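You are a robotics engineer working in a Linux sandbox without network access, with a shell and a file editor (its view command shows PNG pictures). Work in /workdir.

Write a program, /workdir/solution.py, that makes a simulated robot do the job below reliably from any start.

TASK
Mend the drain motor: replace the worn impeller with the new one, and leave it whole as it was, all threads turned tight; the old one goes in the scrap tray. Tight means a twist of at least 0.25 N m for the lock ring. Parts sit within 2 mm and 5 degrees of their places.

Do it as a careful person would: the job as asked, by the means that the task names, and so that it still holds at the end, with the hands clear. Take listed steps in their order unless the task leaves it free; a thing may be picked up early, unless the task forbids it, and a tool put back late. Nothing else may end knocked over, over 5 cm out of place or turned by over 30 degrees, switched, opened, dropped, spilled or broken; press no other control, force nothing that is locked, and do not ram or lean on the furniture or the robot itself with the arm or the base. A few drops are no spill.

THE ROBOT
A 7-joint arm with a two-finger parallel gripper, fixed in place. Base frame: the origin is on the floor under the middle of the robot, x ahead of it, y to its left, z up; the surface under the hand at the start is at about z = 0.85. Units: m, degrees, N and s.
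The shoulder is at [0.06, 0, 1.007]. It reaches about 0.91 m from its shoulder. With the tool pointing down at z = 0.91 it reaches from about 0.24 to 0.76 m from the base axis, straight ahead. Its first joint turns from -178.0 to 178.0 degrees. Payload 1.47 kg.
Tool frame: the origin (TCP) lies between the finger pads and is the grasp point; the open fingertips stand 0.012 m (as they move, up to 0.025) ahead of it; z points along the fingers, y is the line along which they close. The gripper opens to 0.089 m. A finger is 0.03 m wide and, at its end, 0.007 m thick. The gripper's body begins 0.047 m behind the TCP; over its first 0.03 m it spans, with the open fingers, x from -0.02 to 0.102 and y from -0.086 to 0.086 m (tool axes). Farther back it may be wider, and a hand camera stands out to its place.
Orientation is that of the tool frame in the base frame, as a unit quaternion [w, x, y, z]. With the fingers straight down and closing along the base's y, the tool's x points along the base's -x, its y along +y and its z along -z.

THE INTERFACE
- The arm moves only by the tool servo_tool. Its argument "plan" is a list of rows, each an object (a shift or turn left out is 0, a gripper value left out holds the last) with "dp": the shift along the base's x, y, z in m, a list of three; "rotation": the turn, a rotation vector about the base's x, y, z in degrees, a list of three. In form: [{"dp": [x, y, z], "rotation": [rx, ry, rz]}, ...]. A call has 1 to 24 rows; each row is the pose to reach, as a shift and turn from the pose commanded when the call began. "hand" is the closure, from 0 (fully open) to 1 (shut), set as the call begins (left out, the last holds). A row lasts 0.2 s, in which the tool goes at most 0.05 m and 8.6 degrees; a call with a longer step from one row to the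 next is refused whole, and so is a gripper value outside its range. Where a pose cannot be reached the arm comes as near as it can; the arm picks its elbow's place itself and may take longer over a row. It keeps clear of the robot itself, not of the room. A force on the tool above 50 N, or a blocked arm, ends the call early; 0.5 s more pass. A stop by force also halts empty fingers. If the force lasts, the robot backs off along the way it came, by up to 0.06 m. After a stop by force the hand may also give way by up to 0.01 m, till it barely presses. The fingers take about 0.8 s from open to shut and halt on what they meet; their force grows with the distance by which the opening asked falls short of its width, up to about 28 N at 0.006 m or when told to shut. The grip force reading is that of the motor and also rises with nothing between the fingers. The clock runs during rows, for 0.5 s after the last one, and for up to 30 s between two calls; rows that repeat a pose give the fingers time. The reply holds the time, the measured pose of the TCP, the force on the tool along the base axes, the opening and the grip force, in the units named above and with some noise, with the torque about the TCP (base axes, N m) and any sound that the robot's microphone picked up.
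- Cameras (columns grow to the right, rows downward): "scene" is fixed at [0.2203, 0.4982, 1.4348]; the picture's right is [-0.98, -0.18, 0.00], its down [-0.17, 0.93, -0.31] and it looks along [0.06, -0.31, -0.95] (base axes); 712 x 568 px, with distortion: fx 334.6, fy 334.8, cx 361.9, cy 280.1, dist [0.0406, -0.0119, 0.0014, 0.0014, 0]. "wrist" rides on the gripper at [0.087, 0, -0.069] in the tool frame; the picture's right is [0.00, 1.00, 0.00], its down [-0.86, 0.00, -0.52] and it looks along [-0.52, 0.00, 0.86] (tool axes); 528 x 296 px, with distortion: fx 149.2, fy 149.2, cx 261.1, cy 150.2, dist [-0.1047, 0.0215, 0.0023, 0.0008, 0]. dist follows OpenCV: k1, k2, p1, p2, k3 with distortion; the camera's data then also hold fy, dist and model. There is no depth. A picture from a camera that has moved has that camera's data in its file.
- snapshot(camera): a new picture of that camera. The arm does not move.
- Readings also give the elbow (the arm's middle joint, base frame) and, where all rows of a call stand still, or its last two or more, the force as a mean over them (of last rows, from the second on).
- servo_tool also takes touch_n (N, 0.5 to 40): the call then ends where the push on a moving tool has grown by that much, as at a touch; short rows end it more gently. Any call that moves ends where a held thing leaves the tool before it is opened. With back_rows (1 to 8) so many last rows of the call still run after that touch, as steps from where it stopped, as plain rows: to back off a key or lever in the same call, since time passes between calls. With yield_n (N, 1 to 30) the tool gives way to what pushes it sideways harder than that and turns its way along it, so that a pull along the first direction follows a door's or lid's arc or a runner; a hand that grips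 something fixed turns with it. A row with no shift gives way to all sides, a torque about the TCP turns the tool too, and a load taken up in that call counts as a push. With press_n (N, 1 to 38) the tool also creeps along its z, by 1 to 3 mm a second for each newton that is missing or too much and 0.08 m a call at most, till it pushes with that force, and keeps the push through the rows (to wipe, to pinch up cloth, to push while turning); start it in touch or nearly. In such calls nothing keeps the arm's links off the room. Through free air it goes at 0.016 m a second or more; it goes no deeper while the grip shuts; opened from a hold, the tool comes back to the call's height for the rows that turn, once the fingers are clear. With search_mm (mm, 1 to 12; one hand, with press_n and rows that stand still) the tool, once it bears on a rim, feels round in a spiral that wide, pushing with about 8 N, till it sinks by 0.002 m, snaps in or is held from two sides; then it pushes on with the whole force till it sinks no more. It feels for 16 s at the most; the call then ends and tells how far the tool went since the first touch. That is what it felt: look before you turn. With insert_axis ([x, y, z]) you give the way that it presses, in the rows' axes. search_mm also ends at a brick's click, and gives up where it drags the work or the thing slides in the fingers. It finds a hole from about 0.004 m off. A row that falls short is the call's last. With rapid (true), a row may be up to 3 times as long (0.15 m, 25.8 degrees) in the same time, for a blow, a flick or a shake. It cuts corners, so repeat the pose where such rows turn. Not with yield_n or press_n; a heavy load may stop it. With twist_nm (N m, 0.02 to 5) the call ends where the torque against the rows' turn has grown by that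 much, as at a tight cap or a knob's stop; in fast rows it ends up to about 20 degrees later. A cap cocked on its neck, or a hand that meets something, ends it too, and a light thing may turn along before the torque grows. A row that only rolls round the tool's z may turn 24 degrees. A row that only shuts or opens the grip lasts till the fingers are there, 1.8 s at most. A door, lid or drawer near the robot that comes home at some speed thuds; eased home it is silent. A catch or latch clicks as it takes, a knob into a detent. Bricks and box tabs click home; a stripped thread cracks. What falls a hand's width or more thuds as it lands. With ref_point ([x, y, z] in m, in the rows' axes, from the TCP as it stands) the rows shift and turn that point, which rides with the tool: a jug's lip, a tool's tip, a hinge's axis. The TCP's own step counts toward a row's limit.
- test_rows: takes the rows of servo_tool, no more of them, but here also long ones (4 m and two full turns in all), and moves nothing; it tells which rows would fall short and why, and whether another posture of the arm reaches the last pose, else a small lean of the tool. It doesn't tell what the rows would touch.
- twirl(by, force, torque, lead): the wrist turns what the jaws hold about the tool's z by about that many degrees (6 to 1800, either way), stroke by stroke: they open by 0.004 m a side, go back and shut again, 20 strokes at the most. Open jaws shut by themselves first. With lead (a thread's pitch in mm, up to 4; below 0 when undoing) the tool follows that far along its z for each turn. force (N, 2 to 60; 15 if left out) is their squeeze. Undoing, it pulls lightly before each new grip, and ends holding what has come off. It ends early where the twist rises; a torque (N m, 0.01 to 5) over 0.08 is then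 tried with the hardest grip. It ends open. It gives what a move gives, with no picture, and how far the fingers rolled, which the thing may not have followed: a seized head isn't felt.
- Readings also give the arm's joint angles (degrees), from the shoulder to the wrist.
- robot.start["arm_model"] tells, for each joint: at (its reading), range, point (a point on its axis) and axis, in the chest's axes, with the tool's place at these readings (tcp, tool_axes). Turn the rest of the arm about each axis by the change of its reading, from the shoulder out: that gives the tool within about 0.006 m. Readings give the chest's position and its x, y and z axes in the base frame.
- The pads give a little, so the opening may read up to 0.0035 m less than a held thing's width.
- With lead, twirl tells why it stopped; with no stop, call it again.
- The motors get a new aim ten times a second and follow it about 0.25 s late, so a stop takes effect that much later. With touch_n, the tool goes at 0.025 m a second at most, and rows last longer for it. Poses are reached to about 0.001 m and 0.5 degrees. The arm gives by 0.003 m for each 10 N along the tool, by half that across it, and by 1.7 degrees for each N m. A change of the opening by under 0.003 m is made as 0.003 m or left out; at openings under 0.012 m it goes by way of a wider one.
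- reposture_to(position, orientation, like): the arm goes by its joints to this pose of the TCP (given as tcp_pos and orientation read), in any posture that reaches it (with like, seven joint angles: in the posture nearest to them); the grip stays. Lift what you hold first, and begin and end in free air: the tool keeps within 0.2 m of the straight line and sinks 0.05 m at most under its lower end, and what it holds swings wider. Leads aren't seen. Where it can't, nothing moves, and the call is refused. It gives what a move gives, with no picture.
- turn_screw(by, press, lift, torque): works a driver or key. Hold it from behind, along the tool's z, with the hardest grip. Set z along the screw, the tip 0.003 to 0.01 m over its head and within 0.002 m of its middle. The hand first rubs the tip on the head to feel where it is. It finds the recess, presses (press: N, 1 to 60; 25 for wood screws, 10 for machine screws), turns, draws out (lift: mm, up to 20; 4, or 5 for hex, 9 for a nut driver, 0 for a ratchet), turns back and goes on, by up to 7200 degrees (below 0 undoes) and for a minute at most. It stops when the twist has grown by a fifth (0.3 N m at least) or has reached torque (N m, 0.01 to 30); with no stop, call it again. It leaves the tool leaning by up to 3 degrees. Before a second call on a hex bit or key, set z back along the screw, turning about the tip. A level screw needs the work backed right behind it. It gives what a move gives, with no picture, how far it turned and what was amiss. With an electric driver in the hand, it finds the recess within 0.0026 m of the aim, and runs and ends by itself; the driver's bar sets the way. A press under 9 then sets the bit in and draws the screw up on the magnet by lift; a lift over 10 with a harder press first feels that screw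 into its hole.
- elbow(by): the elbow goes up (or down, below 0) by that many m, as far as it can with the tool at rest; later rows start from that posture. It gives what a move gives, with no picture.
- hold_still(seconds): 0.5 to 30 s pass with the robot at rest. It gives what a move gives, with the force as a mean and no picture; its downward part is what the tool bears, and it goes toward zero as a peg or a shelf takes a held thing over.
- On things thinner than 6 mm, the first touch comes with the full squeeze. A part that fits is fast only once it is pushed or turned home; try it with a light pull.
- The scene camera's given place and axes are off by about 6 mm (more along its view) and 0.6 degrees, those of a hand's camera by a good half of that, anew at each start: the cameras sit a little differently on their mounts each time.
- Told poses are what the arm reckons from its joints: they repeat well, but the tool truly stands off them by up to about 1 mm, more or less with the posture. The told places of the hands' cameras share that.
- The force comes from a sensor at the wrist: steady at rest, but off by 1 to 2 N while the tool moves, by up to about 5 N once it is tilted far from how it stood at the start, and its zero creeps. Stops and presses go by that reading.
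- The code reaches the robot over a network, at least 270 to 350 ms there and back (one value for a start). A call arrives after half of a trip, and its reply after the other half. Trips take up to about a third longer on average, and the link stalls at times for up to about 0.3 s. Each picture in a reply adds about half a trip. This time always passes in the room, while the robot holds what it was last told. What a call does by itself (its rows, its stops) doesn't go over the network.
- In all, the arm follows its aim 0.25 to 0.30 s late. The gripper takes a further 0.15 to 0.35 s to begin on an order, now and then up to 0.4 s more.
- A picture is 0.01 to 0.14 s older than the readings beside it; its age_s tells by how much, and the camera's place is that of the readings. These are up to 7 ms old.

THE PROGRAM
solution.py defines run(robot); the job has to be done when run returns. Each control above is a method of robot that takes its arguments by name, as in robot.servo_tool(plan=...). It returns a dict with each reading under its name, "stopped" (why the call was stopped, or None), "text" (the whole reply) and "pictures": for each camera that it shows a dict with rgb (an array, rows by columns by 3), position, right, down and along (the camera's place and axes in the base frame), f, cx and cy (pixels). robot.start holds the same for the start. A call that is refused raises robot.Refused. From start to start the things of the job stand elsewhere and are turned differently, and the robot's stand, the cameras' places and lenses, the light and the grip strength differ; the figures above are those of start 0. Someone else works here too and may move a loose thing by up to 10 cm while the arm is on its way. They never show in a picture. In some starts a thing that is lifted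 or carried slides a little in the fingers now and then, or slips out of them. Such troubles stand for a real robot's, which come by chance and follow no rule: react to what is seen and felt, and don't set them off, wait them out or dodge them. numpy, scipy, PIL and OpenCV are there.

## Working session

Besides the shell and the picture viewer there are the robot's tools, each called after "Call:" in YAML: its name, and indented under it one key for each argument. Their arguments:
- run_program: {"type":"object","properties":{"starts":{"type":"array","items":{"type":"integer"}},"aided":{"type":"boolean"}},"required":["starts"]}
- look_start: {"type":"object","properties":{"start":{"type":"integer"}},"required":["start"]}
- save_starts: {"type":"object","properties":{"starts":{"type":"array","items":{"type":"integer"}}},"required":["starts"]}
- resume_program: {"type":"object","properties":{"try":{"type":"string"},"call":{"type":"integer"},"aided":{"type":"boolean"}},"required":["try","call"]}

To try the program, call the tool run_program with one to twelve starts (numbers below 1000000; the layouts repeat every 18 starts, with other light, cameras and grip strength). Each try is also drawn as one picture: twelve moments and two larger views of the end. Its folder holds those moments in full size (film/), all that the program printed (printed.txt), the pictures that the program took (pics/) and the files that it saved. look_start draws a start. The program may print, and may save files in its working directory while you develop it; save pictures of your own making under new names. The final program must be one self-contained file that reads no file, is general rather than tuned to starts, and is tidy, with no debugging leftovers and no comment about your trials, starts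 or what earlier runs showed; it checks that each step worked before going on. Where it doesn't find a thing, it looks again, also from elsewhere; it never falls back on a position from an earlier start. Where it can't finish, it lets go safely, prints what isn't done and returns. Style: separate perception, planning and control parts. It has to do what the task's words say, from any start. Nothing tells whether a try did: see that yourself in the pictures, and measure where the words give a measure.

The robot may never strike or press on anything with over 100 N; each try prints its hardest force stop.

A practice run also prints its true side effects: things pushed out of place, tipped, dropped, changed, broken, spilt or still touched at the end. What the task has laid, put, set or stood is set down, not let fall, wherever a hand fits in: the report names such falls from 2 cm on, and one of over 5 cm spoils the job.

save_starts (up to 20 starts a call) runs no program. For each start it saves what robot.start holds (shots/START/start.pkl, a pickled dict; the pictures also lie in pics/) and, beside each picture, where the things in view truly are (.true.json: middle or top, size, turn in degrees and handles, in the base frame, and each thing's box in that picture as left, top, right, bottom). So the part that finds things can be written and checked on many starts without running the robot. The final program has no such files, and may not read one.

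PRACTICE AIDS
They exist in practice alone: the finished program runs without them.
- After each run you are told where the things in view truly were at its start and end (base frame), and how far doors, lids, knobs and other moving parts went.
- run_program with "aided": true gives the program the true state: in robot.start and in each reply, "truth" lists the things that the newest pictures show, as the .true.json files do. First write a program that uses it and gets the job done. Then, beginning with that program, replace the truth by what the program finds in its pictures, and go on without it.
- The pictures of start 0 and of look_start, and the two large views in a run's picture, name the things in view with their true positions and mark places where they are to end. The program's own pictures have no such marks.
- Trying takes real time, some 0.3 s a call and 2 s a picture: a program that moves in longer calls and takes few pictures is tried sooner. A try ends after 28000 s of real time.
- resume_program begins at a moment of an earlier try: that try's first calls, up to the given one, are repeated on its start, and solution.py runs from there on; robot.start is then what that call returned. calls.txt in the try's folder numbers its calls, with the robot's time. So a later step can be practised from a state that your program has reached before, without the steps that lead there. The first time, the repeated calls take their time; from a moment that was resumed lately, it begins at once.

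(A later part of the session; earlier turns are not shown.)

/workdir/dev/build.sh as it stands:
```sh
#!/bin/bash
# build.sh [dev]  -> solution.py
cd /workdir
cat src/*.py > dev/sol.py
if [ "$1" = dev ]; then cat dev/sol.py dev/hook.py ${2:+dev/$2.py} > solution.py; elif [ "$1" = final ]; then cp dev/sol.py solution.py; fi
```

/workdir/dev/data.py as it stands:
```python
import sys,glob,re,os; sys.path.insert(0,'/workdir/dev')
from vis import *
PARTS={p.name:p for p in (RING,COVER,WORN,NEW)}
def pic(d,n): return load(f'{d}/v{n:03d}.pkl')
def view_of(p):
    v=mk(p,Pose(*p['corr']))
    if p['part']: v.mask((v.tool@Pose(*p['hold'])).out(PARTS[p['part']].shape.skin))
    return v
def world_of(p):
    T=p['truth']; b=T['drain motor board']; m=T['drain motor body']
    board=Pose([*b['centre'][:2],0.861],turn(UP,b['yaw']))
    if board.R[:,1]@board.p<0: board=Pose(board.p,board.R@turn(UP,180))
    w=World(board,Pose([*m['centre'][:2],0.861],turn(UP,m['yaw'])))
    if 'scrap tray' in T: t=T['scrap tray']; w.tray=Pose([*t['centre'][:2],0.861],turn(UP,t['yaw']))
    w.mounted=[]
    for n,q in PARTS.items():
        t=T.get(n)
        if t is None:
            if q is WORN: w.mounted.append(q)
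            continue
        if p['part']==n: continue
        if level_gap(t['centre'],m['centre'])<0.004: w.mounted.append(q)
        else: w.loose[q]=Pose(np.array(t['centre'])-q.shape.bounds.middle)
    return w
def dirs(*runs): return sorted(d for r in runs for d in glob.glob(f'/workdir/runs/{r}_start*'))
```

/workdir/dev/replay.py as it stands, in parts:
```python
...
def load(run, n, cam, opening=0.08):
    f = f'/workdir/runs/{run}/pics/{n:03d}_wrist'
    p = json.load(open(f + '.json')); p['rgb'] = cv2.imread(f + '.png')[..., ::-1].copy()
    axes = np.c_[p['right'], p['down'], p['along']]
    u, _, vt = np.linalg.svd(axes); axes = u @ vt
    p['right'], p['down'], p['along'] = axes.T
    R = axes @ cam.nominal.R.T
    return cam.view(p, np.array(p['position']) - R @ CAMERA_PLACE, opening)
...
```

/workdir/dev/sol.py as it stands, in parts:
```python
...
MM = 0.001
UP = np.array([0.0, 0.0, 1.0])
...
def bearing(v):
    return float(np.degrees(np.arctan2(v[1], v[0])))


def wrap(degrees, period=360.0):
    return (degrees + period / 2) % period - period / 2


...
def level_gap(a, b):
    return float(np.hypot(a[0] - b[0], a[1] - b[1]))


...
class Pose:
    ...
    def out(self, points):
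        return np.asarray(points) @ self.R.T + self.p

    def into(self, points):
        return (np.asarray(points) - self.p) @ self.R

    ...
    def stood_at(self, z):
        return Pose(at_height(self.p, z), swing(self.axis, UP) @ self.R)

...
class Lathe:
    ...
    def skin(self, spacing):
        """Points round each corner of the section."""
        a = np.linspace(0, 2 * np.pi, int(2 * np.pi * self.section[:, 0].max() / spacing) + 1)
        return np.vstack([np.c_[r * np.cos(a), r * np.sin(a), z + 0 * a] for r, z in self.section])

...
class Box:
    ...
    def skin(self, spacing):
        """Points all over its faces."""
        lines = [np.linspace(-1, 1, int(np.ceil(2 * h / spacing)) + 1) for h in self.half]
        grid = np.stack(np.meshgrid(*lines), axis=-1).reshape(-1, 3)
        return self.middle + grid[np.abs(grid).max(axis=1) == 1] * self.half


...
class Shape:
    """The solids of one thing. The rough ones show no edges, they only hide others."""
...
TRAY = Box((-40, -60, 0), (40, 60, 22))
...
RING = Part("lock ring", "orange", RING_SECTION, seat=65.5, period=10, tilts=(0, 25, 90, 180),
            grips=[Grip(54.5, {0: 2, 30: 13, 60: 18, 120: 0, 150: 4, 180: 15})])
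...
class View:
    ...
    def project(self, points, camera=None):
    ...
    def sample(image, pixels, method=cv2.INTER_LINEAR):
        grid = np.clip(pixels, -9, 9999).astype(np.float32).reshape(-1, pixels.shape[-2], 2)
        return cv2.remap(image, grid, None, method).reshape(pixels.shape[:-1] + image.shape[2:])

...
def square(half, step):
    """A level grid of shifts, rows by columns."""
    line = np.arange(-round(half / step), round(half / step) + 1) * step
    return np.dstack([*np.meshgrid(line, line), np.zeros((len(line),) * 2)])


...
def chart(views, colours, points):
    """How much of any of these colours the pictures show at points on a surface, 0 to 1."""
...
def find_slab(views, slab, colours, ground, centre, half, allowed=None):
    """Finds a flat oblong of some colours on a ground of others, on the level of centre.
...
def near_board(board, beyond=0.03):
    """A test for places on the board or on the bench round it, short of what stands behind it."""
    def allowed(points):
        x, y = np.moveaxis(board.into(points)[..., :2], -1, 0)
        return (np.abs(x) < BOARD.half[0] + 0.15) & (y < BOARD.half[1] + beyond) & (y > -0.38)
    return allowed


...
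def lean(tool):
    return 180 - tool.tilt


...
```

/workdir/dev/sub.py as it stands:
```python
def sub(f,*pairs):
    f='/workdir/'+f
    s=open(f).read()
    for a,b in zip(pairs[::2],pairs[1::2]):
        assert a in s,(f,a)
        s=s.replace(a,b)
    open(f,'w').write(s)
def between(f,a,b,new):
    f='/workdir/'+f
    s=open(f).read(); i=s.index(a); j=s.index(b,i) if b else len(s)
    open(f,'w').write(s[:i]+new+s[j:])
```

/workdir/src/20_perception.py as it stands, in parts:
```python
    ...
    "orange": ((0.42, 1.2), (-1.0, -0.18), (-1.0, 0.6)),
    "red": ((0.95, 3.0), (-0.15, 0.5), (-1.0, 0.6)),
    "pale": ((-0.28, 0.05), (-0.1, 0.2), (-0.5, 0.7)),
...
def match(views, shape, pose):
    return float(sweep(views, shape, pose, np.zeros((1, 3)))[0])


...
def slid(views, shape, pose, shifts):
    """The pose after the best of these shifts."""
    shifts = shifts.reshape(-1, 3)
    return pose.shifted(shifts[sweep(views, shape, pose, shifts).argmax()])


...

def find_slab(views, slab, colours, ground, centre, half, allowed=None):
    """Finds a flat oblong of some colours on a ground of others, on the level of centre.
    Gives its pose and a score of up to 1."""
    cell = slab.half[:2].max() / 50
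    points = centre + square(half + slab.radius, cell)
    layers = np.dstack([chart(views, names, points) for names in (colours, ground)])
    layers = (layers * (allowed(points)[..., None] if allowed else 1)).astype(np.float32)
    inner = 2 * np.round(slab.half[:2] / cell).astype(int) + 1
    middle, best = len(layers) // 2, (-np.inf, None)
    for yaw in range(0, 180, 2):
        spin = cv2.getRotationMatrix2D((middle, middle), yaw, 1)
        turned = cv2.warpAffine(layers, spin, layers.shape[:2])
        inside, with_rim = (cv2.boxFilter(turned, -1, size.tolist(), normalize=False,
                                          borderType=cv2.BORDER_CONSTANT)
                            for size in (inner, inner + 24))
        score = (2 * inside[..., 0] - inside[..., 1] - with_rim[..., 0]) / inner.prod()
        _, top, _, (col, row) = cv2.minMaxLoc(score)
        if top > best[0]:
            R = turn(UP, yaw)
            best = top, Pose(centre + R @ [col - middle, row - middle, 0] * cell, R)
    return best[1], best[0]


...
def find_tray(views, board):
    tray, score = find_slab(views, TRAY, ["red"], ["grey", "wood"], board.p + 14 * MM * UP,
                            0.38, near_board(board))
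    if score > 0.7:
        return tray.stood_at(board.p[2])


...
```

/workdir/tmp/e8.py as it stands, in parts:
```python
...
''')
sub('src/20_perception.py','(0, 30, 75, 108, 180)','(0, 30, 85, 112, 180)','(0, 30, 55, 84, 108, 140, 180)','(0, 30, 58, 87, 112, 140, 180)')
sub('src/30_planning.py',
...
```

```bash
cd /workdir && for s in 325 331 334; do echo == $s; grep -E 'Setback|true moved|!|search|locate|push_out|Trace|Error' runs/030_start$s/log.txt | cut -c1-130 | head -40; done
```

```text
== 325
[67s v12] locate ['new impeller'] new impel [0.4 0.8 0.5] tilt 0/0 j[37, -2, 11, 125, 0, 57, -66]
   ! drop lock ring [-0.   -0.18  0.01]
Setback: the lock ring slipped out of the fingers.
[241s v19] locate ['lock ring'] lock ring [-0.3  0.4  0.4] tilt 0/0 j[13, -16, -5, 143, -2, 53, -64]
[341s v31] locate ['worn impeller'] worn impe [ 0.9 -0.5  0.5] tilt 0/0 j[21, 13, -8, 106, 2, 61, -67]
[358s v33] locate ['new impeller'] new impel [ 0.5 -0.2  0.5] tilt 0/0 j[39, -2, 9, 125, 0, 57, -155]
   ! drop new impeller [-0.02  0.02  0.1 ]
Setback: the new impeller slipped out of the fingers.
   true moved new impeller [ 51. -54.  12.] tilt 0 v 35
[416s v39] locate ['new impeller'] new impel [ 0.9 -0.3 -1. ] tilt 0/0 j[32, -5, 6, 119, 1, 66, -155]
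[423s v41] locate ['new impeller'] new impel [ 0.7 -0.4 -1. ] tilt 0/0 j[31, 0, 11, 122, 0, 59, -62]
Setback: there is no free way for the hand.
[444s v44] locate ['new impeller'] new impel [ 0.6  0.1 -1. ] tilt 0/0 j[38, 0, 4, 122, 0, 59, -62]
Setback: there is no free way for the hand.
[466s v47] locate ['new impeller'] new impel [ 0.6 -0.4 -1. ] tilt 0/0 j[38, 0, 5, 122, 0, 59, -62]
Setback: there is no free way for the hand.
[486s v50] locate ['new impeller'] new impel [ 0.4 -0.2 -1. ] tilt 0/0 j[37, 0, 5, 122, 0, 59, -62]
Setback: there is no free way for the hand.
[508s v53] locate ['new impeller'] new impel [ 0.8 -0.7 -1. ] tilt 0/0 j[37, 0, 5, 122, 0, 59, -61]
Setback: there is no free way for the hand.
[534s v56] locate ['new impeller'] new impel [ 0.5 -0.3 -1. ] tilt 0/0 j[37, 0, 5, 121, 0, 59, -62]
Setback: there is no free way for the hand.
[554s v59] locate ['new impeller'] new impel [ 0.6  0.1 -1. ] tilt 0/0 j[37, 0, 5, 121, 0, 59, -61]
Setback: there is no free way for the hand.
== 331
[63s v11] locate ['new impeller'] new impel [0.3 0.2 1.3] tilt 0/0 j[45, -9, -3, 132, -1, 56, -64]
   ! heard: thud
   ! drop lock ring [-0.1   0.07  0.08]
Setback: the lock ring slipped out of the fingers.
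[235s v18] locate ['lock ring'] lock ring [-0.4  0.1  1.2] tilt 0/0 j[82, 16, -10, 104, 3, 60, -22]
   ! drop worn impeller [ 0.13 -0.23  0.07]
Setback: the worn impeller slipped out of the fingers.
   true moved worn impeller [ 176. -244.  -60.] tilt 115 v 27
[367s v31] locate ['worn impeller'] worn impe [ 0.5  0.3 -0.8] tilt 114/115 j[35, 4, -10, 118, 1, 58, -156]
[380s v33] locate ['worn impeller'] worn impe [ 0.3  0.3 -0.5] tilt 114/115 j[36, 4, -11, 118, 1, 58, -66]
[414s v38] locate ['worn impeller'] worn impe [ 0.3  0.1 -0.9] tilt 114/115 j[35, 4, -10, 117, 1, 58, -66]
Setback: the worn impeller has moved.
[464s v42] locate ['worn impeller'] worn impe [ 0.2  0.1 -1. ] tilt 114/115 j[43, 5, -18, 118, 2, 58, -66]
[487s v45] locate ['worn impeller'] worn impe [ 0.2  0.2 -1. ] tilt 114/115 j[42, 5, -18, 118, 2, 58, -66]
Setback: the worn impeller has moved.
[536s v49] locate ['worn impeller'] worn impe [ 0.5  0.5 -1. ] tilt 114/115 j[44, 5, -19, 118, 2, 58, -66]
[558s v52] locate ['worn impeller'] worn impe [ 0.5  0.7 -0.4] tilt 114/115 j[50, 5, -25, 118, 2, 58, -67]
Setback: the worn impeller has moved.
[607s v56] locate ['worn impeller'] worn impe [ 0.2 -0.1 -0.8] tilt 114/115 j[44, 5, -18, 118, 2, 58, -66]
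[630s v59] locate ['worn impeller'] worn impe [ 0.2  0.2 -1. ] tilt 114/115 j[50, 5, -26, 118, 2, 58, -67]
Setback: the worn impeller has moved.
[679s v63] locate ['worn impeller'] worn impe [ 0.2  0.4 -0.7] tilt 114/115 j[44, 5, -19, 118, 2, 58, -66]
[702s v66] locate ['worn impeller'] worn impe [ 0.2  0.4 -0.4] tilt 114/115 j[52, 5, -27, 118, 3, 58, -67]
Setback: the worn impeller has moved.
[745s v70] locate ['worn impeller'] worn impe [ 0.2  0.5 -0.8] tilt 114/115 j[43, 5, -18, 118, 2, 58, -67]
[768s v73] locate ['worn impeller'] worn impe [ 0.4  0.4 -1.2] tilt 114/115 j[50, 5, -25, 118, 2, 58, -67]
Setback: the worn impeller has moved.
[817s v77] locate ['worn impeller'] worn impe [ 0.3  0.3 -1. ] tilt 114/115 j[45, 4, -20, 118, 2, 58, -66]
[839s v80] locate ['worn impeller'] worn impe [ 0.5  0.5 -0.7] tilt 113/115 j[50, 5, -26, 118, 2, 58, -67]
Setback: the worn impeller has moved.
== 334
[63s v11] locate ['new impeller'] new impel [-0.2 -0.2  0.6] tilt 0/0 j[52, 0, -5, 122, 0, 57, -66]
   ! heard: thud
   ! drop lock ring [ 0.11 -0.08  0.07]
Setback: the lock ring slipped out of the fingers.
[246s v20] locate ['lock ring'] lock ring [-0.4  0.2 -0.8] tilt 18/19 j[60, 21, -5, 96, 2, 63, -141]
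[253s v22] locate ['lock ring'] lock ring [-0.2  0.2 -0.9] tilt 18/19 j[70, 22, -17, 96, 7, 64, -54]
   ! heard: thud, thud
   ! drop pump cover [-0.01 -0.06  0.11]
Setback: the pump cover slipped out of the fingers.
[463s v42] locate ['pump cover'] pump cove None j[72, 15, 14, 81, -4, 84, -67]
Setback: the pump cover is not to be seen.
[604s v55] locate ['pump cover'] pump cove None j[93, 15, -12, 82, 3, 84, -72]
Setback: the pump cover is not to be seen.
[742s v68] locate ['pump cover'] pump cove None j[111, 17, -34, 81, 10, 85, -76]
Setback: the pump cover is not to be seen.
[890s v83] locate ['pump cover'] pump cove None j[113, 17, -37, 82, 10, 84, -76]
Setback: the pump cover is not to be seen.
[1040s v98] locate ['pump cover'] pump cove None j[74, 1, -36, 120, 1, 60, -156]
Setback: the pump cover is not to be seen.
[1174s v111] locate ['pump cover'] pump cove None j[110, 17, -33, 81, 9, 84, -76]
Setback: the pump cover is not to be seen.
[1323s v126] locate ['pump cover'] pump cove None j[76, 1, -38, 120, 0, 59, -155]
Setback: the pump cover is not to be seen.
```

```bash
cd /workdir/dev && cat > /tmp/r.py <<'EOF'
import sys; sys.path.insert(0,'/workdir/dev')
from data import *
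d='/workdir/runs/030_start331'
ims=[]
for n in range(32,41):
    p=pic(d,n); v=view_of(p); w=world_of(p)
    tray,score=find_slab([v],TRAY,["red"],["grey","wood"],w.board.p+14*MM*UP,0.38,near_board(w.board))
    print(n,tray.p.round(3),round(bearing(tray.R[:,0])),round(score,2), v.tool.p.round(3), round(lean(v.tool)))
    im=p['rgb'][...,::-1].copy()
    for q in v.project(tray.out(TRAY.skin(0.01)[TRAY.skin(0.01)[:,2]==0])): cv2.circle(im,tuple(q.astype(int)),1,(0,255,0),-1)
    cv2.putText(im,str(n),(5,20),0,0.6,(0,255,255),2); ims.append(im)
cv2.imwrite('/tmp/m.png',np.vstack([np.hstack(ims[i:i+3]) for i in range(0,9,3)]))
EOF
python /tmp/r.py
```

```text
32 [0.48 0.22 0.88] 144 0.67 [0.5  0.21 0.93] 0
33 [0.15 0.13 0.88] 176 0.26 [0.5  0.21 0.93] 0
34 [0.48 0.22 0.88] 144 0.7 [0.48 0.22 1.07] 0
35 [ 0.25 -0.02  0.88] 112 0.42 [0.48 0.22 1.07] 0
36 [ 0.28 -0.02  0.88] 44 0.76 [0.43 0.24 1.07] 0
37 [0.48 0.22 0.88] 144 0.67 [0.49 0.21 0.93] 0
38 [0.14 0.13 0.88] 174 0.26 [0.5  0.21 0.93] 0
39 [0.46 0.24 0.88] 132 0.23 [0.51 0.18 0.94] 35
40 [0.47 0.22 0.88] 144 0.59 [0.32 0.45 1.07] 0
```

View /tmp/m.png

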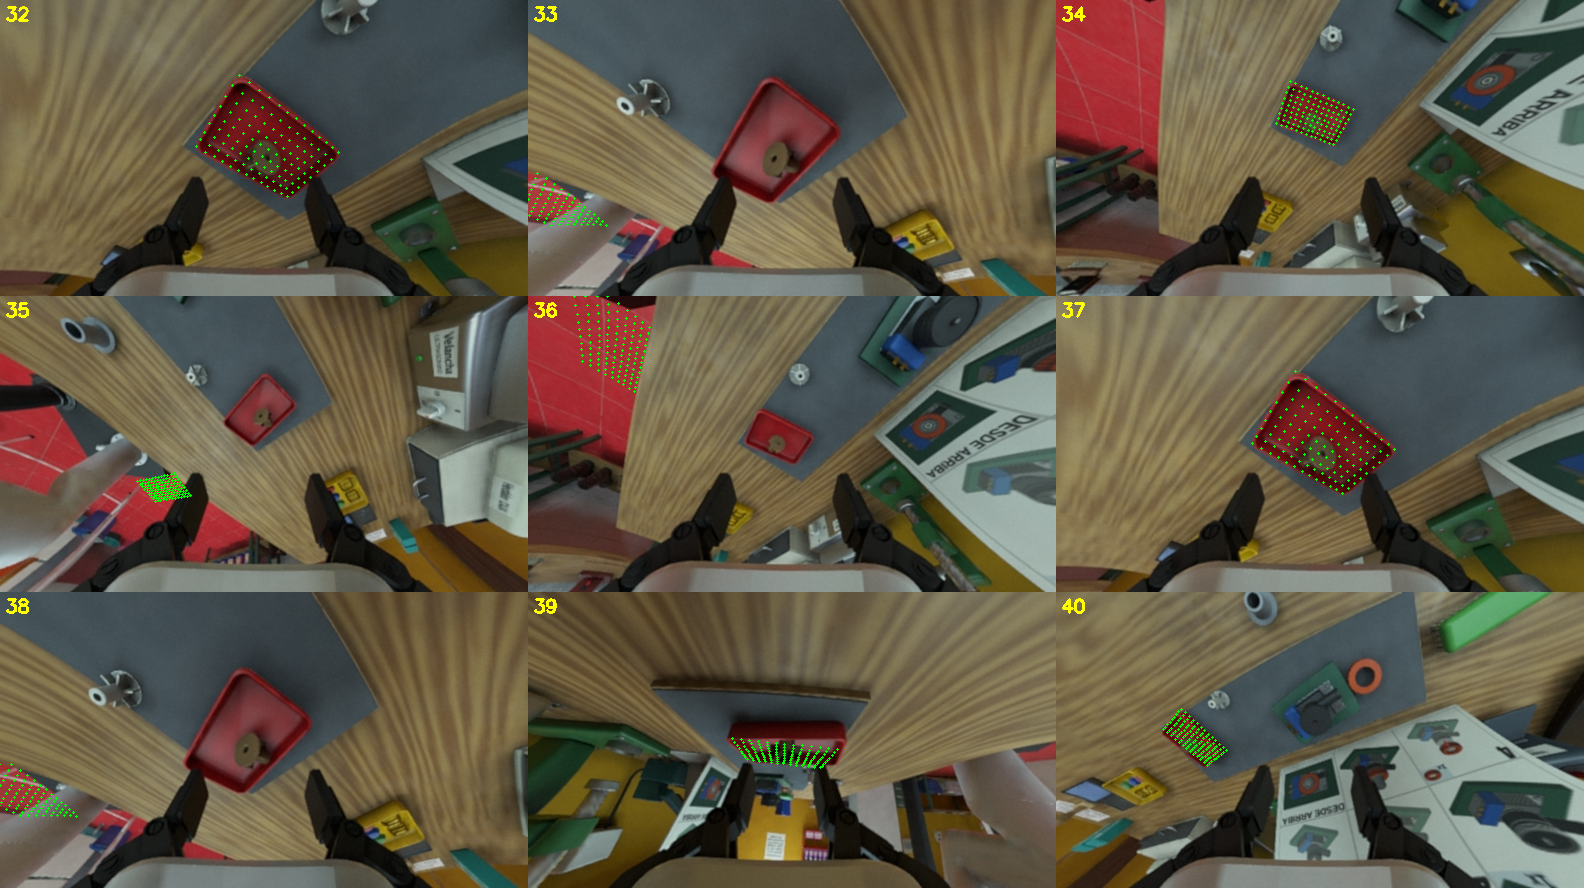

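```bash
cd /workdir/dev && cat > /tmp/r.py <<'EOF'
import sys; sys.path.insert(0,'/workdir/dev')
from data import *
# tones on tray floor, ring, wood over many runs
acc={'tray':[], 'ring':[], 'worn':[]}
for d in dirs('018','019','020','026','028','029','030'):
    ns=len(glob.glob(d+'/v*.pkl'))
    for n in range(8,ns,3):
        p=pic(d,n)
        try: w=world_of(p)
        except KeyError: continue
        v=view_of(p)
        if w.tray and np.linalg.norm(v.camera.p-w.tray.p)<0.3:
            pts=w.tray.out(np.array([[x,y,0.008] for x in (-0.02,0,0.02) for y in (-0.04,-0.03,0.03,0.04)]))
            px=v.project(pts); c=v.sample(v.clear,px)>0.99
            if c.all() and (v.camera.into(pts)[:,2]>0.05).all(): acc['tray'].append(np.median(v.sample(v.tones,px),axis=0))
        if RING in w.loose and np.linalg.norm(v.camera.p-w.loose[RING].p)<0.3:
            px=v.project(w.loose[RING].out(RING.body)); c=v.sample(v.clear,px)>0.99
            if c.all(): acc['ring'].append(np.median(v.sample(v.tones,px),axis=0))
for k,a in acc.items():
    if a: print(k,len(a)); print(np.percentile(a,[1,5,15,50,85,95,99],axis=0).T.round(2))
EOF
python /tmp/r.py
```

```text
tray 141
[[ 0.54  0.57  0.68  1.22  1.39  1.44  1.5 ]
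 [-0.01  0.02  0.04  0.07  0.09  0.11  0.11]
 [-0.18 -0.13 -0.08  0.04  0.15  0.23  0.29]]
ring 208
[[ 0.5   0.56  0.6   0.66  0.79  0.81  0.84]
 [-0.79 -0.71 -0.65 -0.43 -0.33 -0.28 -0.25]
 [-0.39 -0.18 -0.06  0.14  0.25  0.28  0.31]]
```

```bash
cd /workdir && cat > /tmp/t.py <<'EOF'
import sys; sys.path.insert(0,'/workdir/dev')
from sub import *
sub('src/20_perception.py','''    "red": ((0.95, 3.0), (-0.15, 0.5), (-1.0, 0.6)),''','''    "red": ((0.42, 3.0), (-0.13, 0.5), (-1.0, 0.6)),''',
'''def find_slab(views, slab, colours, ground, centre, half, allowed=None):
    """Finds a flat oblong of some colours on a ground of others, on the level of centre.
    Gives its pose and a score of up to 1."""''','''def find_slab(views, slab, colours, ground, centre, half, allowed=None, framed=False):
    """Finds a flat oblong of some colours on a ground of others, on the level of centre; if
    framed, with that ground in view all round it. Gives its pose and a score of up to 1."""''',
'''        score = (2 * inside[..., 0] - inside[..., 1] - with_rim[..., 0]) / inner.prod()
''','''        rim = with_rim - inside
        score = (inside[..., 0] - inside[..., 1] - rim[..., 0]) / inner.prod()
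        if framed:
            score = (score + rim[..., 1] / ((inner + 24).prod() - inner.prod())) / 2
''',
'''0.38, near_board(board))
    if score > 0.7:''','''0.38, near_board(board), framed=True)
    if score > 0.7:''')
EOF
python /tmp/t.py; dev/build.sh; cd dev; cat > traybench.py <<'EOF'
from data import *
import multiprocessing as mp, pickle
cv2.setNumThreads(1)
def one(a):
    d,n=a; p=pic(d,n)
    try: w=world_of(p)
    except KeyError: return None
    if not w.tray: return None
    v=view_of(p)
    tray,score=find_slab([v],TRAY,["red"],["grey","wood"],w.board.p+14*MM*UP,0.38,near_board(w.board),framed=True)
    pts=w.tray.out(TRAY.skin(0.01)); vis=(v.sample(v.clear,v.project(pts))*(v.camera.into(pts)[:,2]>0.02)).mean()
    return d[-12:],n,score,level_gap(tray.p,w.tray.p)/MM,abs(wrap(bearing(tray.R[:,0])-bearing(w.tray.R[:,0]),180)),vis,np.linalg.norm(v.camera.p-w.tray.p),v.camera.p[2]-0.861
if __name__=='__main__':
    jobs=[(d,n) for d in dirs('018','020','026','028','029','030') for n in range(8,min(70,len(glob.glob(d+'/v*.pkl'))+1))][::int(sys.argv[1])]
    print(len(jobs))
    with mp.Pool(2) as P: R=[r for r in P.map(one,jobs) if r]
    pickle.dump(R,open('/tmp/tray.pkl','wb'))
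    for lo in np.arange(0.4,1,0.05):
        S=[r for r in R if lo<=r[2]<lo+0.05]
        if S: print(f'{lo:.2f} n {len(S)} err p50/p90/max',np.percentile([r[3] for r in S],[50,90,100]).round(1),'yaw',np.percentile([r[4] for r in S],[50,90,100]).round(1))
    V=[r for r in R if r[5]>0.97 and r[6]<0.33]
    print('well visible',len(V),np.percentile([r[2] for r in V],[0,2,10,50]).round(2))
    for r in sorted(V,key=lambda r:r[2])[:10]: print(r[0],r[1],np.round(r[2:],2))
EOF
time timeout 570 python traybench.py 2
```

```text
1006
real	9m30.012s
user	0m0.503s
sys	0m0.051s
```

```bash
pkill -f traybench; cd /workdir/dev; export OMP_NUM_THREADS=1 OPENBLAS_NUM_THREADS=1; time timeout 570 python traybench.py 5
```

```text
403
0.40 n 23 err p50/p90/max [ 27.3 423.9 457.1] yaw [50. 89. 90.]
0.45 n 44 err p50/p90/max [ 32.4 371.6 524.8] yaw [82. 89. 90.]
0.50 n 85 err p50/p90/max [ 25.7 371.2 593.9] yaw [85. 89. 90.]
0.55 n 77 err p50/p90/max [ 18.4  26.4 561.8] yaw [11. 89. 90.]
0.60 n 60 err p50/p90/max [18.5 25.4 27.1] yaw [ 5. 89. 90.]
0.65 n 42 err p50/p90/max [ 5.7 22.7 23.4] yaw [ 1.  88.9 89. ]
0.70 n 12 err p50/p90/max [2.2 2.8 3.9] yaw [1.  1.9 3. ]
0.75 n 5 err p50/p90/max [2.2 2.7 2.7] yaw [1.  1.6 2. ]
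0.80 n 4 err p50/p90/max [1.  1.6 1.7] yaw [1. 1. 1.]
well visible 52 [0.48 0.52 0.56 0.67]
/018_start11 37 [0.48 5.5  9.   1.   0.33 0.2 ]
/028_start11 54 [ 0.52 13.52  1.    0.97  0.18  0.13]
s/020_start6 49 [ 0.54 25.31 83.    0.97  0.33  0.2 ]
/018_start11 52 [0.55 8.75 1.   1.   0.32 0.22]
/028_start11 64 [0.56 7.71 1.   1.   0.32 0.22]
/028_start11 59 [0.56 7.07 1.   1.   0.32 0.22]
s/026_start4 35 [0.56 7.17 1.   1.   0.26 0.16]
/018_start17 59 [0.57 6.16 1.   1.   0.32 0.23]
s/026_start8 46 [ 0.59 12.92  2.    1.    0.32  0.23]
s/020_start1 60 [ 0.59 12.62  1.    1.    0.3   0.2 ]
real	4m6.780s
user	8m1.534s
sys	0m5.609s
```

```bash
cd /workdir/dev && cat > /tmp/r.py <<'EOF'
import sys; sys.path.insert(0,'/workdir/dev')
from data import *
import pickle
R=pickle.load(open('/tmp/tray.pkl','rb'))
S=[r for r in R if r[2]>0.6 and r[4]>80][:2]+[r for r in R if r[5]>0.97 and r[6]<0.33 and r[2]<0.6][:3]
ims=[]
for r in S:
    d=glob.glob('/workdir/runs/*'+r[0].split('/')[-1])[0]; p=pic(d,r[1]); v=view_of(p); w=world_of(p)
    pts=w.tray.p+14*MM*UP+square(0.12,0.001)
    rgb=v.sample(v.rgb,v.project(pts)).astype(np.uint8)[...,::-1]
    m=np.dstack([chart([v],['grey','wood'],pts),0*pts[...,0],chart([v],['red'],pts)])*255
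    m=m.astype(np.uint8).copy(); rgb=rgb.copy()
    c=w.tray.out([[40*a*MM,60*b*MM,0] for a,b in((1,1),(1,-1),(-1,-1),(-1,1))])-w.tray.p
    cv2.polylines(m,[(c[:,:2]*1000+120).astype(np.int32)],True,(0,255,0))
    print(r); ims.append(np.vstack([rgb,m]))
cv2.imwrite('/tmp/m.png',np.hstack(ims))
EOF
python /tmp/r.py
```

```text
('/018_start10', 13, 0.6513722277806451, 22.656061924125307, 88.0, np.float32(1.0), np.float64(0.40202733473505264), np.float64(0.22273285722595504))
('/018_start10', 18, 0.6485949740915555, 22.656061924125307, 88.0, np.float32(1.0), np.float64(0.4024453666581591), np.float64(0.22300406957133))
('/018_start11', 37, 0.47647060474468533, 5.502726596878988, 9.0, np.float32(0.9982086), np.float64(0.3251053425355108), np.float64(0.20431381085137712))
('/018_start11', 52, 0.551573474718456, 8.747139233452229, 1.0, np.float32(1.0), np.float64(0.3204433515560347), np.float64(0.21946295804736105))
('/018_start17', 59, 0.5709240680519702, 6.160457018377378, 1.0, np.float32(1.0), np.float64(0.32315079539576486), np.float64(0.22585112416203468))
```

View /tmp/m.png

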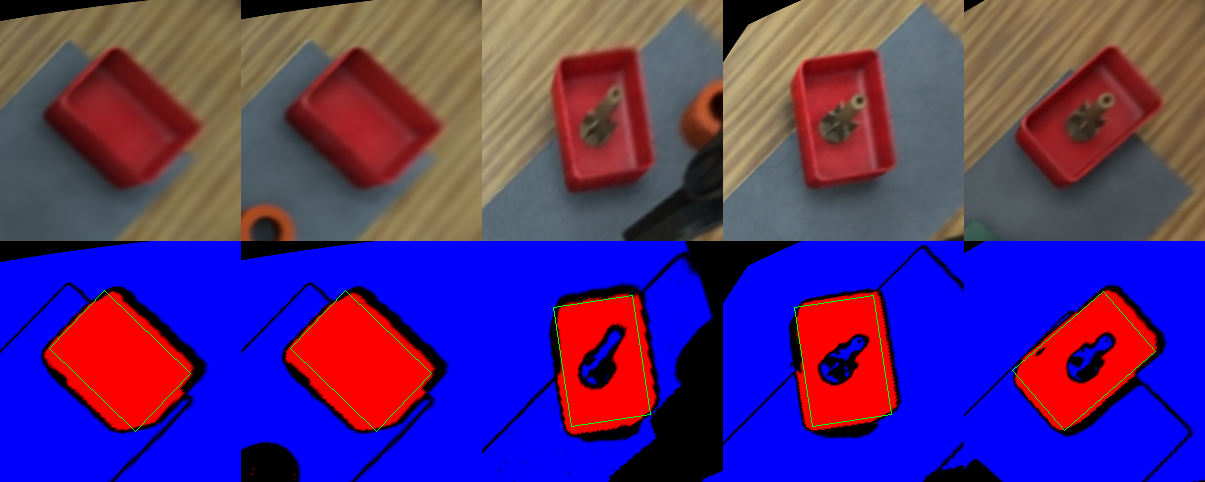

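```bash
cd /workdir && cat > /tmp/t.py <<'EOF'
import sys; sys.path.insert(0,'/workdir/dev')
from sub import *
sub('src/20_perception.py',
'''def find_slab(views, slab, colours, ground, centre, half, allowed=None, framed=False):
    """Finds a flat oblong of some colours on a ground of others, on the level of centre; if
    framed, with that ground in view all round it. Gives its pose and a score of up to 1."""''','''def find_slab(views, slab, colours, ground, centre, half, allowed=None):
    """Finds a flat oblong of some colours on a ground of others, on the level of centre.
    Gives its pose and a score of up to 1."""''',
'''        rim = with_rim - inside
        score = (inside[..., 0] - inside[..., 1] - rim[..., 0]) / inner.prod()
        if framed:
            score = (score + rim[..., 1] / ((inner + 24).prod() - inner.prod())) / 2
''','''        score = (2 * inside[..., 0] - inside[..., 1] - with_rim[..., 0]) / inner.prod()
''',
'''0.38, near_board(board), framed=True)''','''0.38, near_board(board))''')
EOF
python /tmp/t.py; dev/build.sh; cd dev; python - <<'EOF'
s=open('traybench.py').read()
s=s.replace('''["grey","wood"],w.board.p+14*MM*UP,0.38,near_board(w.board),framed=True)''','''["grey"],w.board.p+14*MM*UP,0.38,near_board(w.board))
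    tray=tray.stood_at(0.861)
    pts=tray.out(np.array([[x*0.06,y*0.08,0.014] for x in np.linspace(-1,1,7) for y in np.linspace(-1,1,9) if max(abs(x),abs(y))>0.99]))
    frame=chart([v],['grey','wood'],pts).mean()
    sh=Shape([TRAY]); t2=slid([v],sh,tray,square(0.004,0.001)); m=match([v],sh,t2)''')
s=s.replace("v.camera.p[2]-0.861","v.camera.p[2]-0.861,frame,m")
s=s.replace("""round(1))
    V=""","""round(1),'frame',np.percentile([r[8] for r in S],[0,10,50]).round(2),'match',np.percentile([r[9] for r in S],[0,10,50]).round(2))
    for r in R:
        if r[2]>0.5 and (r[3]>12 or r[4]>12): print('bad',r[0],r[1],np.round(r[2:],2))
    V=""")
open('traybench.py','w').write(s)
EOF
export OMP_NUM_THREADS=1 OPENBLAS_NUM_THREADS=1; time timeout 570 python traybench.py 4
```

```text
503
0.40 n 17 err p50/p90/max [ 31.3 410.9 447.6] yaw [43.  81.4 90. ] frame [0.11 0.16 0.45] match [0.07 0.11 0.18]
0.45 n 21 err p50/p90/max [ 26.5 432.5 461.3] yaw [49. 88. 89.] frame [0.1  0.14 0.49] match [-0.04  0.1   0.28]
0.50 n 33 err p50/p90/max [ 24.1 414.8 463.1] yaw [73. 89. 90.] frame [0.11 0.25 0.54] match [-0.01  0.07  0.31]
0.55 n 42 err p50/p90/max [ 22.8 415.2 486.5] yaw [38.5 87.  89. ] frame [0.14 0.25 0.47] match [0.1  0.18 0.46]
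0.60 n 62 err p50/p90/max [ 15.4 424.6 541.8] yaw [ 5.5 85.  87. ] frame [0.21 0.29 0.6 ] match [0.08 0.17 0.5 ]
0.65 n 60 err p50/p90/max [ 10.3 391.1 536.3] yaw [ 9.  87.1 90. ] frame [0.18 0.32 0.65] match [-0.01  0.17  0.57]
0.70 n 55 err p50/p90/max [  7.5 342.5 508.4] yaw [ 7. 87. 89.] frame [0.23 0.34 0.64] match [0.01 0.08 0.55]
0.75 n 69 err p50/p90/max [  5.3 314.4 602.1] yaw [ 2.  80.6 90. ] frame [0.25 0.32 0.74] match [0.13 0.26 0.72]
0.80 n 35 err p50/p90/max [3.7 5.1 8. ] yaw [2. 5. 9.] frame [0.46 0.62 0.79] match [0.59 0.63 0.75]
0.85 n 20 err p50/p90/max [  2.9   5.1 549.4] yaw [ 1.  3. 85.] frame [0.36 0.71 0.84] match [0.6  0.66 0.79]
0.90 n 28 err p50/p90/max [1.7 2.3 2.8] yaw [1. 1. 1.] frame [0.72 0.75 0.92] match [0.69 0.78 0.82]
bad /018_start10 20 [ 0.59 24.1  88.    0.5   0.45  0.24  0.51  0.43]
bad /018_start10 48 [ 0.55 24.13 86.    0.75  0.24  0.13  0.71  0.35]
bad /018_start10 52 [ 0.62 12.41  0.    1.    0.4   0.22  0.64  0.65]
bad /018_start11 42 [  0.56 306.05  69.     0.41   0.36   0.15   0.5    0.14]
bad /018_start12 16 [ 0.72 19.43 71.    0.68  0.29  0.17  0.64  0.02]
bad /018_start12 24 [  0.63 399.22  43.     0.36   0.34   0.13   0.46   0.18]
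bad /018_start12 28 [  0.66 392.79  63.     0.49   0.34   0.22   0.39   0.23]
bad /018_start15 9 [  0.53 384.53  75.     0.29   0.45   0.28   0.47   0.1 ]
bad /018_start15 21 [ 0.68 12.39 87.    0.73  0.41  0.22  0.66  0.03]
bad /018_start15 25 [  0.59 409.8   77.     0.     0.45   0.13   0.46   0.22]
bad /018_start15 29 [  0.61 354.05  77.     0.18   0.41   0.22   0.36   0.27]
bad /018_start15 37 [ 0.57  9.62 71.    0.7   0.38  0.12  0.16  0.49]
bad /018_start15 45 [ 0.55 20.82 87.    0.6   0.37  0.21  0.45  0.51]
bad /018_start15 57 [ 0.59 10.98 13.    0.77  0.25  0.14  0.44  0.53]
bad /018_start15 61 [ 0.52  7.47 13.    0.75  0.41  0.22  0.44  0.52]
bad /018_start16 15 [ 0.72 15.71  3.    0.84  0.37  0.18  0.48  0.56]
bad /018_start16 23 [  0.67 354.76   5.     0.     0.31   0.13   0.32   0.12]
bad /018_start16 27 [  0.64 328.38   1.     0.14   0.43   0.23   0.28   0.2 ]
bad /018_start16 35 [  0.77 304.58  65.     0.44   0.25   0.17   0.28   0.24]
bad /018_start16 39 [  0.59 431.51  25.     0.3    0.42   0.21   0.14   0.1 ]
bad /018_start16 43 [  0.71 342.53   1.     0.     0.34   0.11   0.32   0.19]
bad /018_start17 21 [  0.6  450.04  41.     0.16   0.36   0.21   0.28   0.32]
bad s/020_start1 11 [  0.64 355.51  83.     0.57   0.38   0.27   0.36   0.1 ]
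bad s/020_start1 19 [  0.66 393.22  67.     0.63   0.33   0.22   0.2    0.09]
bad s/020_start1 27 [  0.63 515.63  45.     0.54   0.32   0.2    0.28   0.35]
bad s/020_start1 43 [ 0.51 16.92  1.    1.    0.37  0.13  0.57  0.45]
bad s/020_start1 47 [  0.73 508.35  89.     0.39   0.34   0.16   0.24   0.49]
bad s/020_start1 55 [  0.75 342.49  87.     0.37   0.31   0.2    0.36   0.24]
bad s/020_start1 63 [  0.64 348.99  83.     0.59   0.38   0.27   0.36   0.08]
bad s/020_start1 67 [  0.74 342.52  87.     0.36   0.31   0.2    0.36   0.27]
bad s/020_start3 25 [ 0.61 26.34 87.    0.54  0.31  0.18  0.59  0.21]
bad s/020_start3 33 [ 0.68 22.42 87.    0.72  0.2   0.14  0.71  0.25]
bad s/020_start3 49 [ 0.63 28.76 87.    0.81  0.35  0.14  0.64  0.21]
bad s/020_start3 57 [  0.67 536.35  87.     0.97   0.3    0.13   0.25   0.17]
bad s/020_start3 61 [  0.68 534.56  87.     0.92   0.3    0.13   0.25   0.22]
bad s/020_start4 11 [ 0.55 21.69 89.    0.49  0.42  0.28  0.44  0.48]
bad s/020_start4 15 [ 0.58 22.77 87.    0.49  0.37  0.22  0.47  0.47]
bad s/020_start4 19 [ 0.58 22.77 87.    0.49  0.37  0.22  0.48  0.51]
bad s/020_start4 23 [ 0.58 22.77 87.    0.47  0.36  0.2   0.47  0.57]
bad s/020_start4 47 [  0.51 463.05  29.     0.33   0.37   0.2    0.24   0.15]
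bad s/020_start6 17 [ 0.71 12.79 47.    0.93  0.41  0.13  0.31  0.2 ]
bad s/020_start6 21 [  0.75 358.12  35.     0.75   0.44   0.13   0.3    0.32]
bad s/020_start6 29 [  0.66 325.46  45.     0.44   0.38   0.24   0.18   0.16]
bad s/020_start6 69 [  0.59 354.71  37.     0.     0.47   0.13   0.15   0.46]
bad s/020_start7 19 [  0.73 304.94  74.     0.8    0.43   0.23   0.36   0.28]
bad s/020_start7 35 [ 0.65 12.12  0.    1.    0.32  0.19  0.72  0.63]
bad s/020_start7 43 [ 0.63 12.04  0.    1.    0.28  0.15  0.58  0.55]
bad s/020_start7 47 [  0.59 430.44  38.     0.75   0.34   0.17   0.32   0.26]
bad s/020_start8 10 [  0.79 337.3   90.     0.49   0.41   0.28   0.25   0.2 ]
bad s/020_start8 26 [ 0.69  5.65 16.    0.75  0.36  0.21  0.5   0.45]
bad s/020_start8 38 [ 0.57 32.   80.    0.43  0.35  0.14  0.46  0.31]
bad /026_start15 14 [ 0.69 12.87 85.    0.73  0.41  0.22  0.64  0.02]
bad /026_start15 22 [ 0.68 13.55 87.    0.74  0.41  0.22  0.66 -0.01]
bad /026_start15 42 [ 0.53  6.55 15.    0.74  0.4   0.2   0.44  0.46]
bad /026_start15 58 [  0.56 355.78  77.     0.31   0.31   0.13   0.39   0.22]
bad s/026_start4 11 [ 0.55 20.49 89.    0.51  0.42  0.28  0.47  0.45]
bad s/026_start4 15 [ 0.58 20.32 87.    0.5   0.37  0.22  0.49  0.5 ]
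bad s/026_start4 23 [ 0.72  4.94 85.    0.76  0.4   0.24  0.38  0.06]
bad s/026_start8 17 [  0.65 541.75  74.     0.42   0.35   0.21   0.29   0.47]
bad s/026_start8 21 [  0.79 341.97  90.     0.38   0.38   0.24   0.39   0.13]
bad s/026_start8 25 [ 0.69  6.11 14.    0.75  0.36  0.21  0.47  0.51]
bad s/026_start8 37 [ 0.58 30.   76.    0.47  0.35  0.14  0.5   0.32]
bad s/028_start0 14 [ 0.69 18.68 90.    0.68  0.37  0.23  0.66  0.19]
bad s/028_start0 30 [ 0.56 22.26 84.    0.71  0.22  0.14  0.65  0.19]
bad s/028_start0 42 [ 0.53 19.52 90.    0.68  0.37  0.23  0.66  0.18]
bad s/028_start0 46 [ 0.55 26.26 88.    0.81  0.22  0.13  0.79  0.16]
bad /028_start10 17 [ 0.78 12.75  2.    1.    0.46  0.22  0.68  0.65]
bad /028_start10 37 [ 0.63 12.75  2.    1.    0.39  0.2   0.73  0.7 ]
bad /028_start10 41 [ 0.67 34.79 88.    0.87  0.42  0.14  0.62  0.18]
bad /028_start10 45 [ 0.68 12.83  0.    1.    0.46  0.22  0.66  0.59]
bad /028_start16 19 [  0.63 377.18   1.     0.25   0.44   0.24   0.36   0.17]
bad /028_start16 23 [  0.64 327.05   1.     0.25   0.43   0.23   0.29   0.2 ]
bad /028_start16 35 [  0.78 299.4   63.     0.49   0.25   0.17   0.36   0.22]
bad /028_start16 39 [  0.67 321.92  85.     0.11   0.32   0.14   0.5    0.25]
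bad /028_start16 43 [  0.52 423.34  57.     0.45   0.43   0.23   0.12   0.07]
bad /028_start16 47 [  0.72 389.88  85.     0.     0.53   0.15   0.39   0.39]
bad s/028_start2 10 [ 0.57 20.99  0.    0.41  0.33  0.13  0.27  0.1 ]
bad s/028_start2 14 [ 0.74 17.23 76.    0.64  0.4   0.21  0.54  0.2 ]
bad s/028_start2 18 [  0.56 415.86  62.     0.28   0.43   0.23   0.39   0.22]
bad s/028_start2 22 [ 0.74 20.11 64.    0.67  0.41  0.2   0.6   0.01]
bad s/028_start2 30 [ 0.61 20.46 84.    0.63  0.28  0.13  0.61  0.22]
bad s/028_start2 42 [ 0.73 22.38 86.    0.93  0.35  0.13  0.6   0.25]
bad s/028_start2 46 [ 0.51 27.67 88.    0.36  0.44  0.13  0.41  0.41]
bad s/028_start2 50 [ 0.68 20.19 88.    1.    0.38  0.2   0.69  0.18]
bad s/028_start2 62 [ 0.5  28.32 84.    0.51  0.24  0.13  0.65  0.13]
bad s/028_start2 66 [  0.64 423.87  60.     0.66   0.42   0.22   0.21   0.08]
bad 028_start204 44 [  0.64 328.13  87.     0.03   0.41   0.15   0.45   0.38]
bad 029_start300 8 [ 0.54 26.71 87.    0.67  0.38  0.28  0.56  0.38]
bad 029_start300 12 [ 0.71 12.36 65.    0.68  0.25  0.14  0.35  0.01]
bad 029_start300 40 [  0.68 388.32  63.     0.01   0.32   0.23   0.39   0.19]
bad 029_start301 21 [ 0.74 17.94 89.    0.67  0.42  0.22  0.65  0.28]
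bad 029_start301 37 [ 0.64 13.05  1.    1.    0.38  0.2   0.67  0.66]
bad 029_start301 41 [  0.64 336.76  69.     0.49   0.39   0.22   0.4    0.2 ]
bad 029_start301 49 [ 0.52 16.48 89.    0.68  0.42  0.22  0.65  0.22]
bad 029_start302 29 [ 0.54 24.51 89.    0.75  0.21  0.15  0.71  0.32]
bad 029_start302 37 [  0.72 348.2   87.     0.38   0.37   0.23   0.36   0.29]
bad 029_start302 45 [  0.59 384.97  41.     0.65   0.4    0.23   0.38   0.15]
bad 029_start303 17 [ 0.74 19.31 89.    0.68  0.39  0.21  0.63  0.23]
bad 029_start303 21 [  0.57 349.74  75.     0.22   0.42   0.24   0.39   0.18]
bad 029_start303 25 [ 0.75 14.11 89.    0.68  0.41  0.2   0.49  0.08]
bad 029_start303 33 [  0.57 404.17  79.     0.     0.46   0.15   0.47   0.28]
bad 029_start303 45 [  0.54 366.64  73.     0.19   0.34   0.14   0.39   0.18]
bad 029_start304 10 [ 0.63 28.49 71.    0.67  0.24  0.15  0.64  0.28]
bad 029_start304 14 [  0.75 602.1   85.     0.89   0.4    0.21   0.3    0.2 ]
bad 029_start304 18 [ 0.65 27.44 83.    0.54  0.44  0.24  0.58  0.23]
bad 029_start304 22 [  0.52 437.4   27.     0.38   0.41   0.2    0.12   0.08]
bad 029_start304 30 [  0.72 298.44  81.     0.46   0.25   0.16   0.45   0.47]
bad 029_start304 34 [  0.66 320.96  89.     0.36   0.32   0.14   0.5    0.26]
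bad 029_start304 38 [  0.51 416.54  43.     0.37   0.42   0.22   0.11  -0.01]
bad 029_start304 42 [  0.69 390.95  87.     0.     0.53   0.15   0.45   0.44]
bad 029_start305 37 [ 0.5  23.28  9.    0.97  0.4   0.14  0.59  0.42]
bad 029_start306 14 [ 0.7  20.12 88.    0.67  0.37  0.22  0.67  0.23]
bad 029_start306 30 [ 0.54 19.9  84.    0.74  0.22  0.14  0.64  0.1 ]
bad 029_start306 46 [ 0.51 18.63  2.    0.54  0.3   0.12  0.39  0.13]
bad 029_start306 50 [ 0.51 19.07 86.    0.68  0.37  0.22  0.65  0.18]
bad 029_start307 9 [  0.72 364.65  83.     0.71   0.38   0.28   0.29   0.05]
bad 029_start307 13 [  0.6  531.12  47.     0.58   0.34   0.23   0.32   0.22]
bad 029_start307 33 [  0.67 519.27  45.     0.53   0.33   0.21   0.3    0.39]
bad 029_start307 37 [  0.64 371.79  81.     0.34   0.34   0.16   0.4    0.16]
bad 029_start307 41 [  0.6  352.86  77.     0.17   0.35   0.14   0.49   0.19]
bad 029_start307 45 [  0.68 365.79  83.     0.07   0.34   0.25   0.42   0.28]
bad 029_start307 49 [  0.64 371.56  81.     0.33   0.34   0.16   0.4    0.15]
bad 029_start307 53 [ 0.56 26.27 89.    0.59  0.17  0.12  0.57  0.43]
bad 029_start308 12 [ 0.74 22.08 65.    0.65  0.42  0.21  0.65  0.08]
bad 029_start308 16 [ 0.77 14.01  0.    1.    0.39  0.21  0.72  0.64]
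bad 029_start308 44 [ 0.66 19.02 88.    1.    0.39  0.21  0.77  0.19]
bad 029_start308 48 [ 0.64 17.79 86.    1.    0.37  0.21  0.79  0.22]
bad 029_start309 10 [ 0.78 22.2  79.    0.73  0.35  0.13  0.6   0.36]
bad 029_start309 14 [  0.85 549.45  85.     0.16   0.39   0.21   0.36   0.64]
bad 029_start309 18 [ 0.64 24.87 87.    0.56  0.4   0.23  0.59  0.27]
bad 029_start309 34 [ 0.58 34.96 37.    0.5   0.33  0.13  0.54  0.18]
bad 029_start309 38 [ 0.59 12.3   1.    0.94  0.24  0.13  0.54  0.55]
bad 029_start309 46 [ 0.65 12.3   1.    1.    0.35  0.22  0.79  0.68]
bad 029_start310 11 [ 0.6  24.24 87.    0.55  0.42  0.28  0.48  0.48]
bad 029_start310 15 [ 0.64 24.61 85.    0.55  0.38  0.22  0.56  0.47]
bad 029_start310 19 [ 0.63 24.61 85.    0.54  0.38  0.22  0.57  0.45]
bad 029_start310 23 [ 0.65 24.74 87.    0.52  0.36  0.2   0.54  0.57]
bad 029_start310 39 [  0.74 422.    85.     0.39   0.35   0.2    0.35   0.21]
bad 029_start310 43 [  0.62 436.32  85.     0.38   0.37   0.2    0.23   0.24]
bad 029_start310 47 [  0.61 424.69  85.     0.06   0.37   0.15   0.48   0.19]
bad 029_start311 28 [  0.64 288.32  64.     0.79   0.25   0.14   0.32   0.58]
bad 029_start311 32 [  0.73 311.82  28.     1.     0.4    0.2    0.23   0.19]
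bad 029_start311 36 [  0.51 318.1   52.     0.17   0.4    0.16   0.54   0.07]
bad 030_start320 12 [ 0.71 18.12 83.    0.65  0.39  0.22  0.64  0.19]
bad 030_start320 16 [ 0.71 14.18 83.    0.69  0.39  0.22  0.64  0.11]
bad 030_start320 32 [  0.58 374.4   25.     0.68   0.38   0.2    0.33   0.54]
bad 030_start320 36 [  0.67 378.84  81.     0.     0.44   0.16   0.52   0.18]
bad 030_start322 12 [ 0.5  26.86 81.    0.44  0.43  0.23  0.34  0.34]
bad 030_start322 48 [ 0.52 29.61 65.    0.68  0.23  0.14  0.52  0.24]
bad 030_start322 52 [  0.58 435.05  23.     0.39   0.41   0.21   0.16   0.18]
bad 030_start322 56 [  0.65 355.23  55.     0.59   0.4    0.28   0.46   0.16]
bad 030_start322 60 [  0.76 322.96  85.     1.     0.45   0.28   0.32   0.34]
bad 030_start322 64 [  0.67 306.32  73.     0.58   0.24   0.15   0.46   0.21]
bad 030_start325 10 [  0.64 355.88  83.     0.51   0.38   0.28   0.36   0.17]
bad 030_start325 18 [  0.53 327.31  65.     0.21   0.26   0.12   0.46   0.05]
bad 030_start325 26 [  0.68 514.47  45.     0.5    0.32   0.2    0.28   0.4 ]
bad 030_start325 34 [  0.76 358.18  87.     0.05   0.41   0.16   0.47   0.39]
bad 030_start325 38 [  0.62 485.78  29.     0.2    0.36   0.15   0.26   0.23]
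bad 030_start325 46 [ 0.51 22.84 89.    0.59  0.34  0.19  0.61  0.39]
bad 030_start325 50 [  0.59 486.54  39.     0.22   0.36   0.15   0.26   0.24]
bad 030_start325 58 [ 0.52 22.45 89.    0.59  0.34  0.19  0.61  0.4 ]
bad 030_start328 22 [ 0.65 17.58 89.    0.75  0.43  0.28  0.58  0.27]
bad 030_start328 30 [ 0.8  14.35 83.    0.59  0.4   0.23  0.25  0.31]
bad 030_start328 62 [  0.51 407.72  83.     0.04   0.31   0.14   0.32   0.31]
bad 030_start331 36 [  0.78 312.29  80.     1.     0.31   0.28   0.32   0.22]
bad 030_start331 64 [  0.77 312.29  80.     1.     0.31   0.28   0.32   0.23]
bad 030_start334 14 [  0.78 561.57  86.     0.02   0.44   0.21   0.36   0.27]
bad 030_start334 42 [ 0.78 20.23  6.    0.66  0.63  0.28  0.56  0.44]
well visible 82 [0.63 0.63 0.68 0.78]
s/020_start7 43 [ 0.63 12.04  0.    1.    0.28  0.15  0.58  0.55]
s/020_start7 55 [ 0.63 11.9   2.    1.    0.29  0.17  0.71  0.62]
s/020_start6 49 [0.64 8.1  3.   0.97 0.33 0.2  0.63 0.72]
029_start304 46 [0.64 2.1  1.   0.98 0.17 0.15 0.88 0.81]
s/020_start7 35 [ 0.65 12.12  0.    1.    0.32  0.19  0.72  0.63]
/018_start17 45 [0.67 1.8  1.   1.   0.33 0.21 0.54 0.8 ]
s/020_start3 57 [  0.67 536.35  87.     0.97   0.3    0.13   0.25   0.17]
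/028_start11 51 [0.68 1.91 5.   1.   0.31 0.2  0.97 0.56]
/018_start11 46 [0.68 3.43 1.   1.   0.32 0.22 0.98 0.62]
/028_start11 59 [0.68 2.38 1.   1.   0.32 0.22 0.98 0.61]
real	5m8.643s
user	10m5.238s
sys	0m7.197s
```

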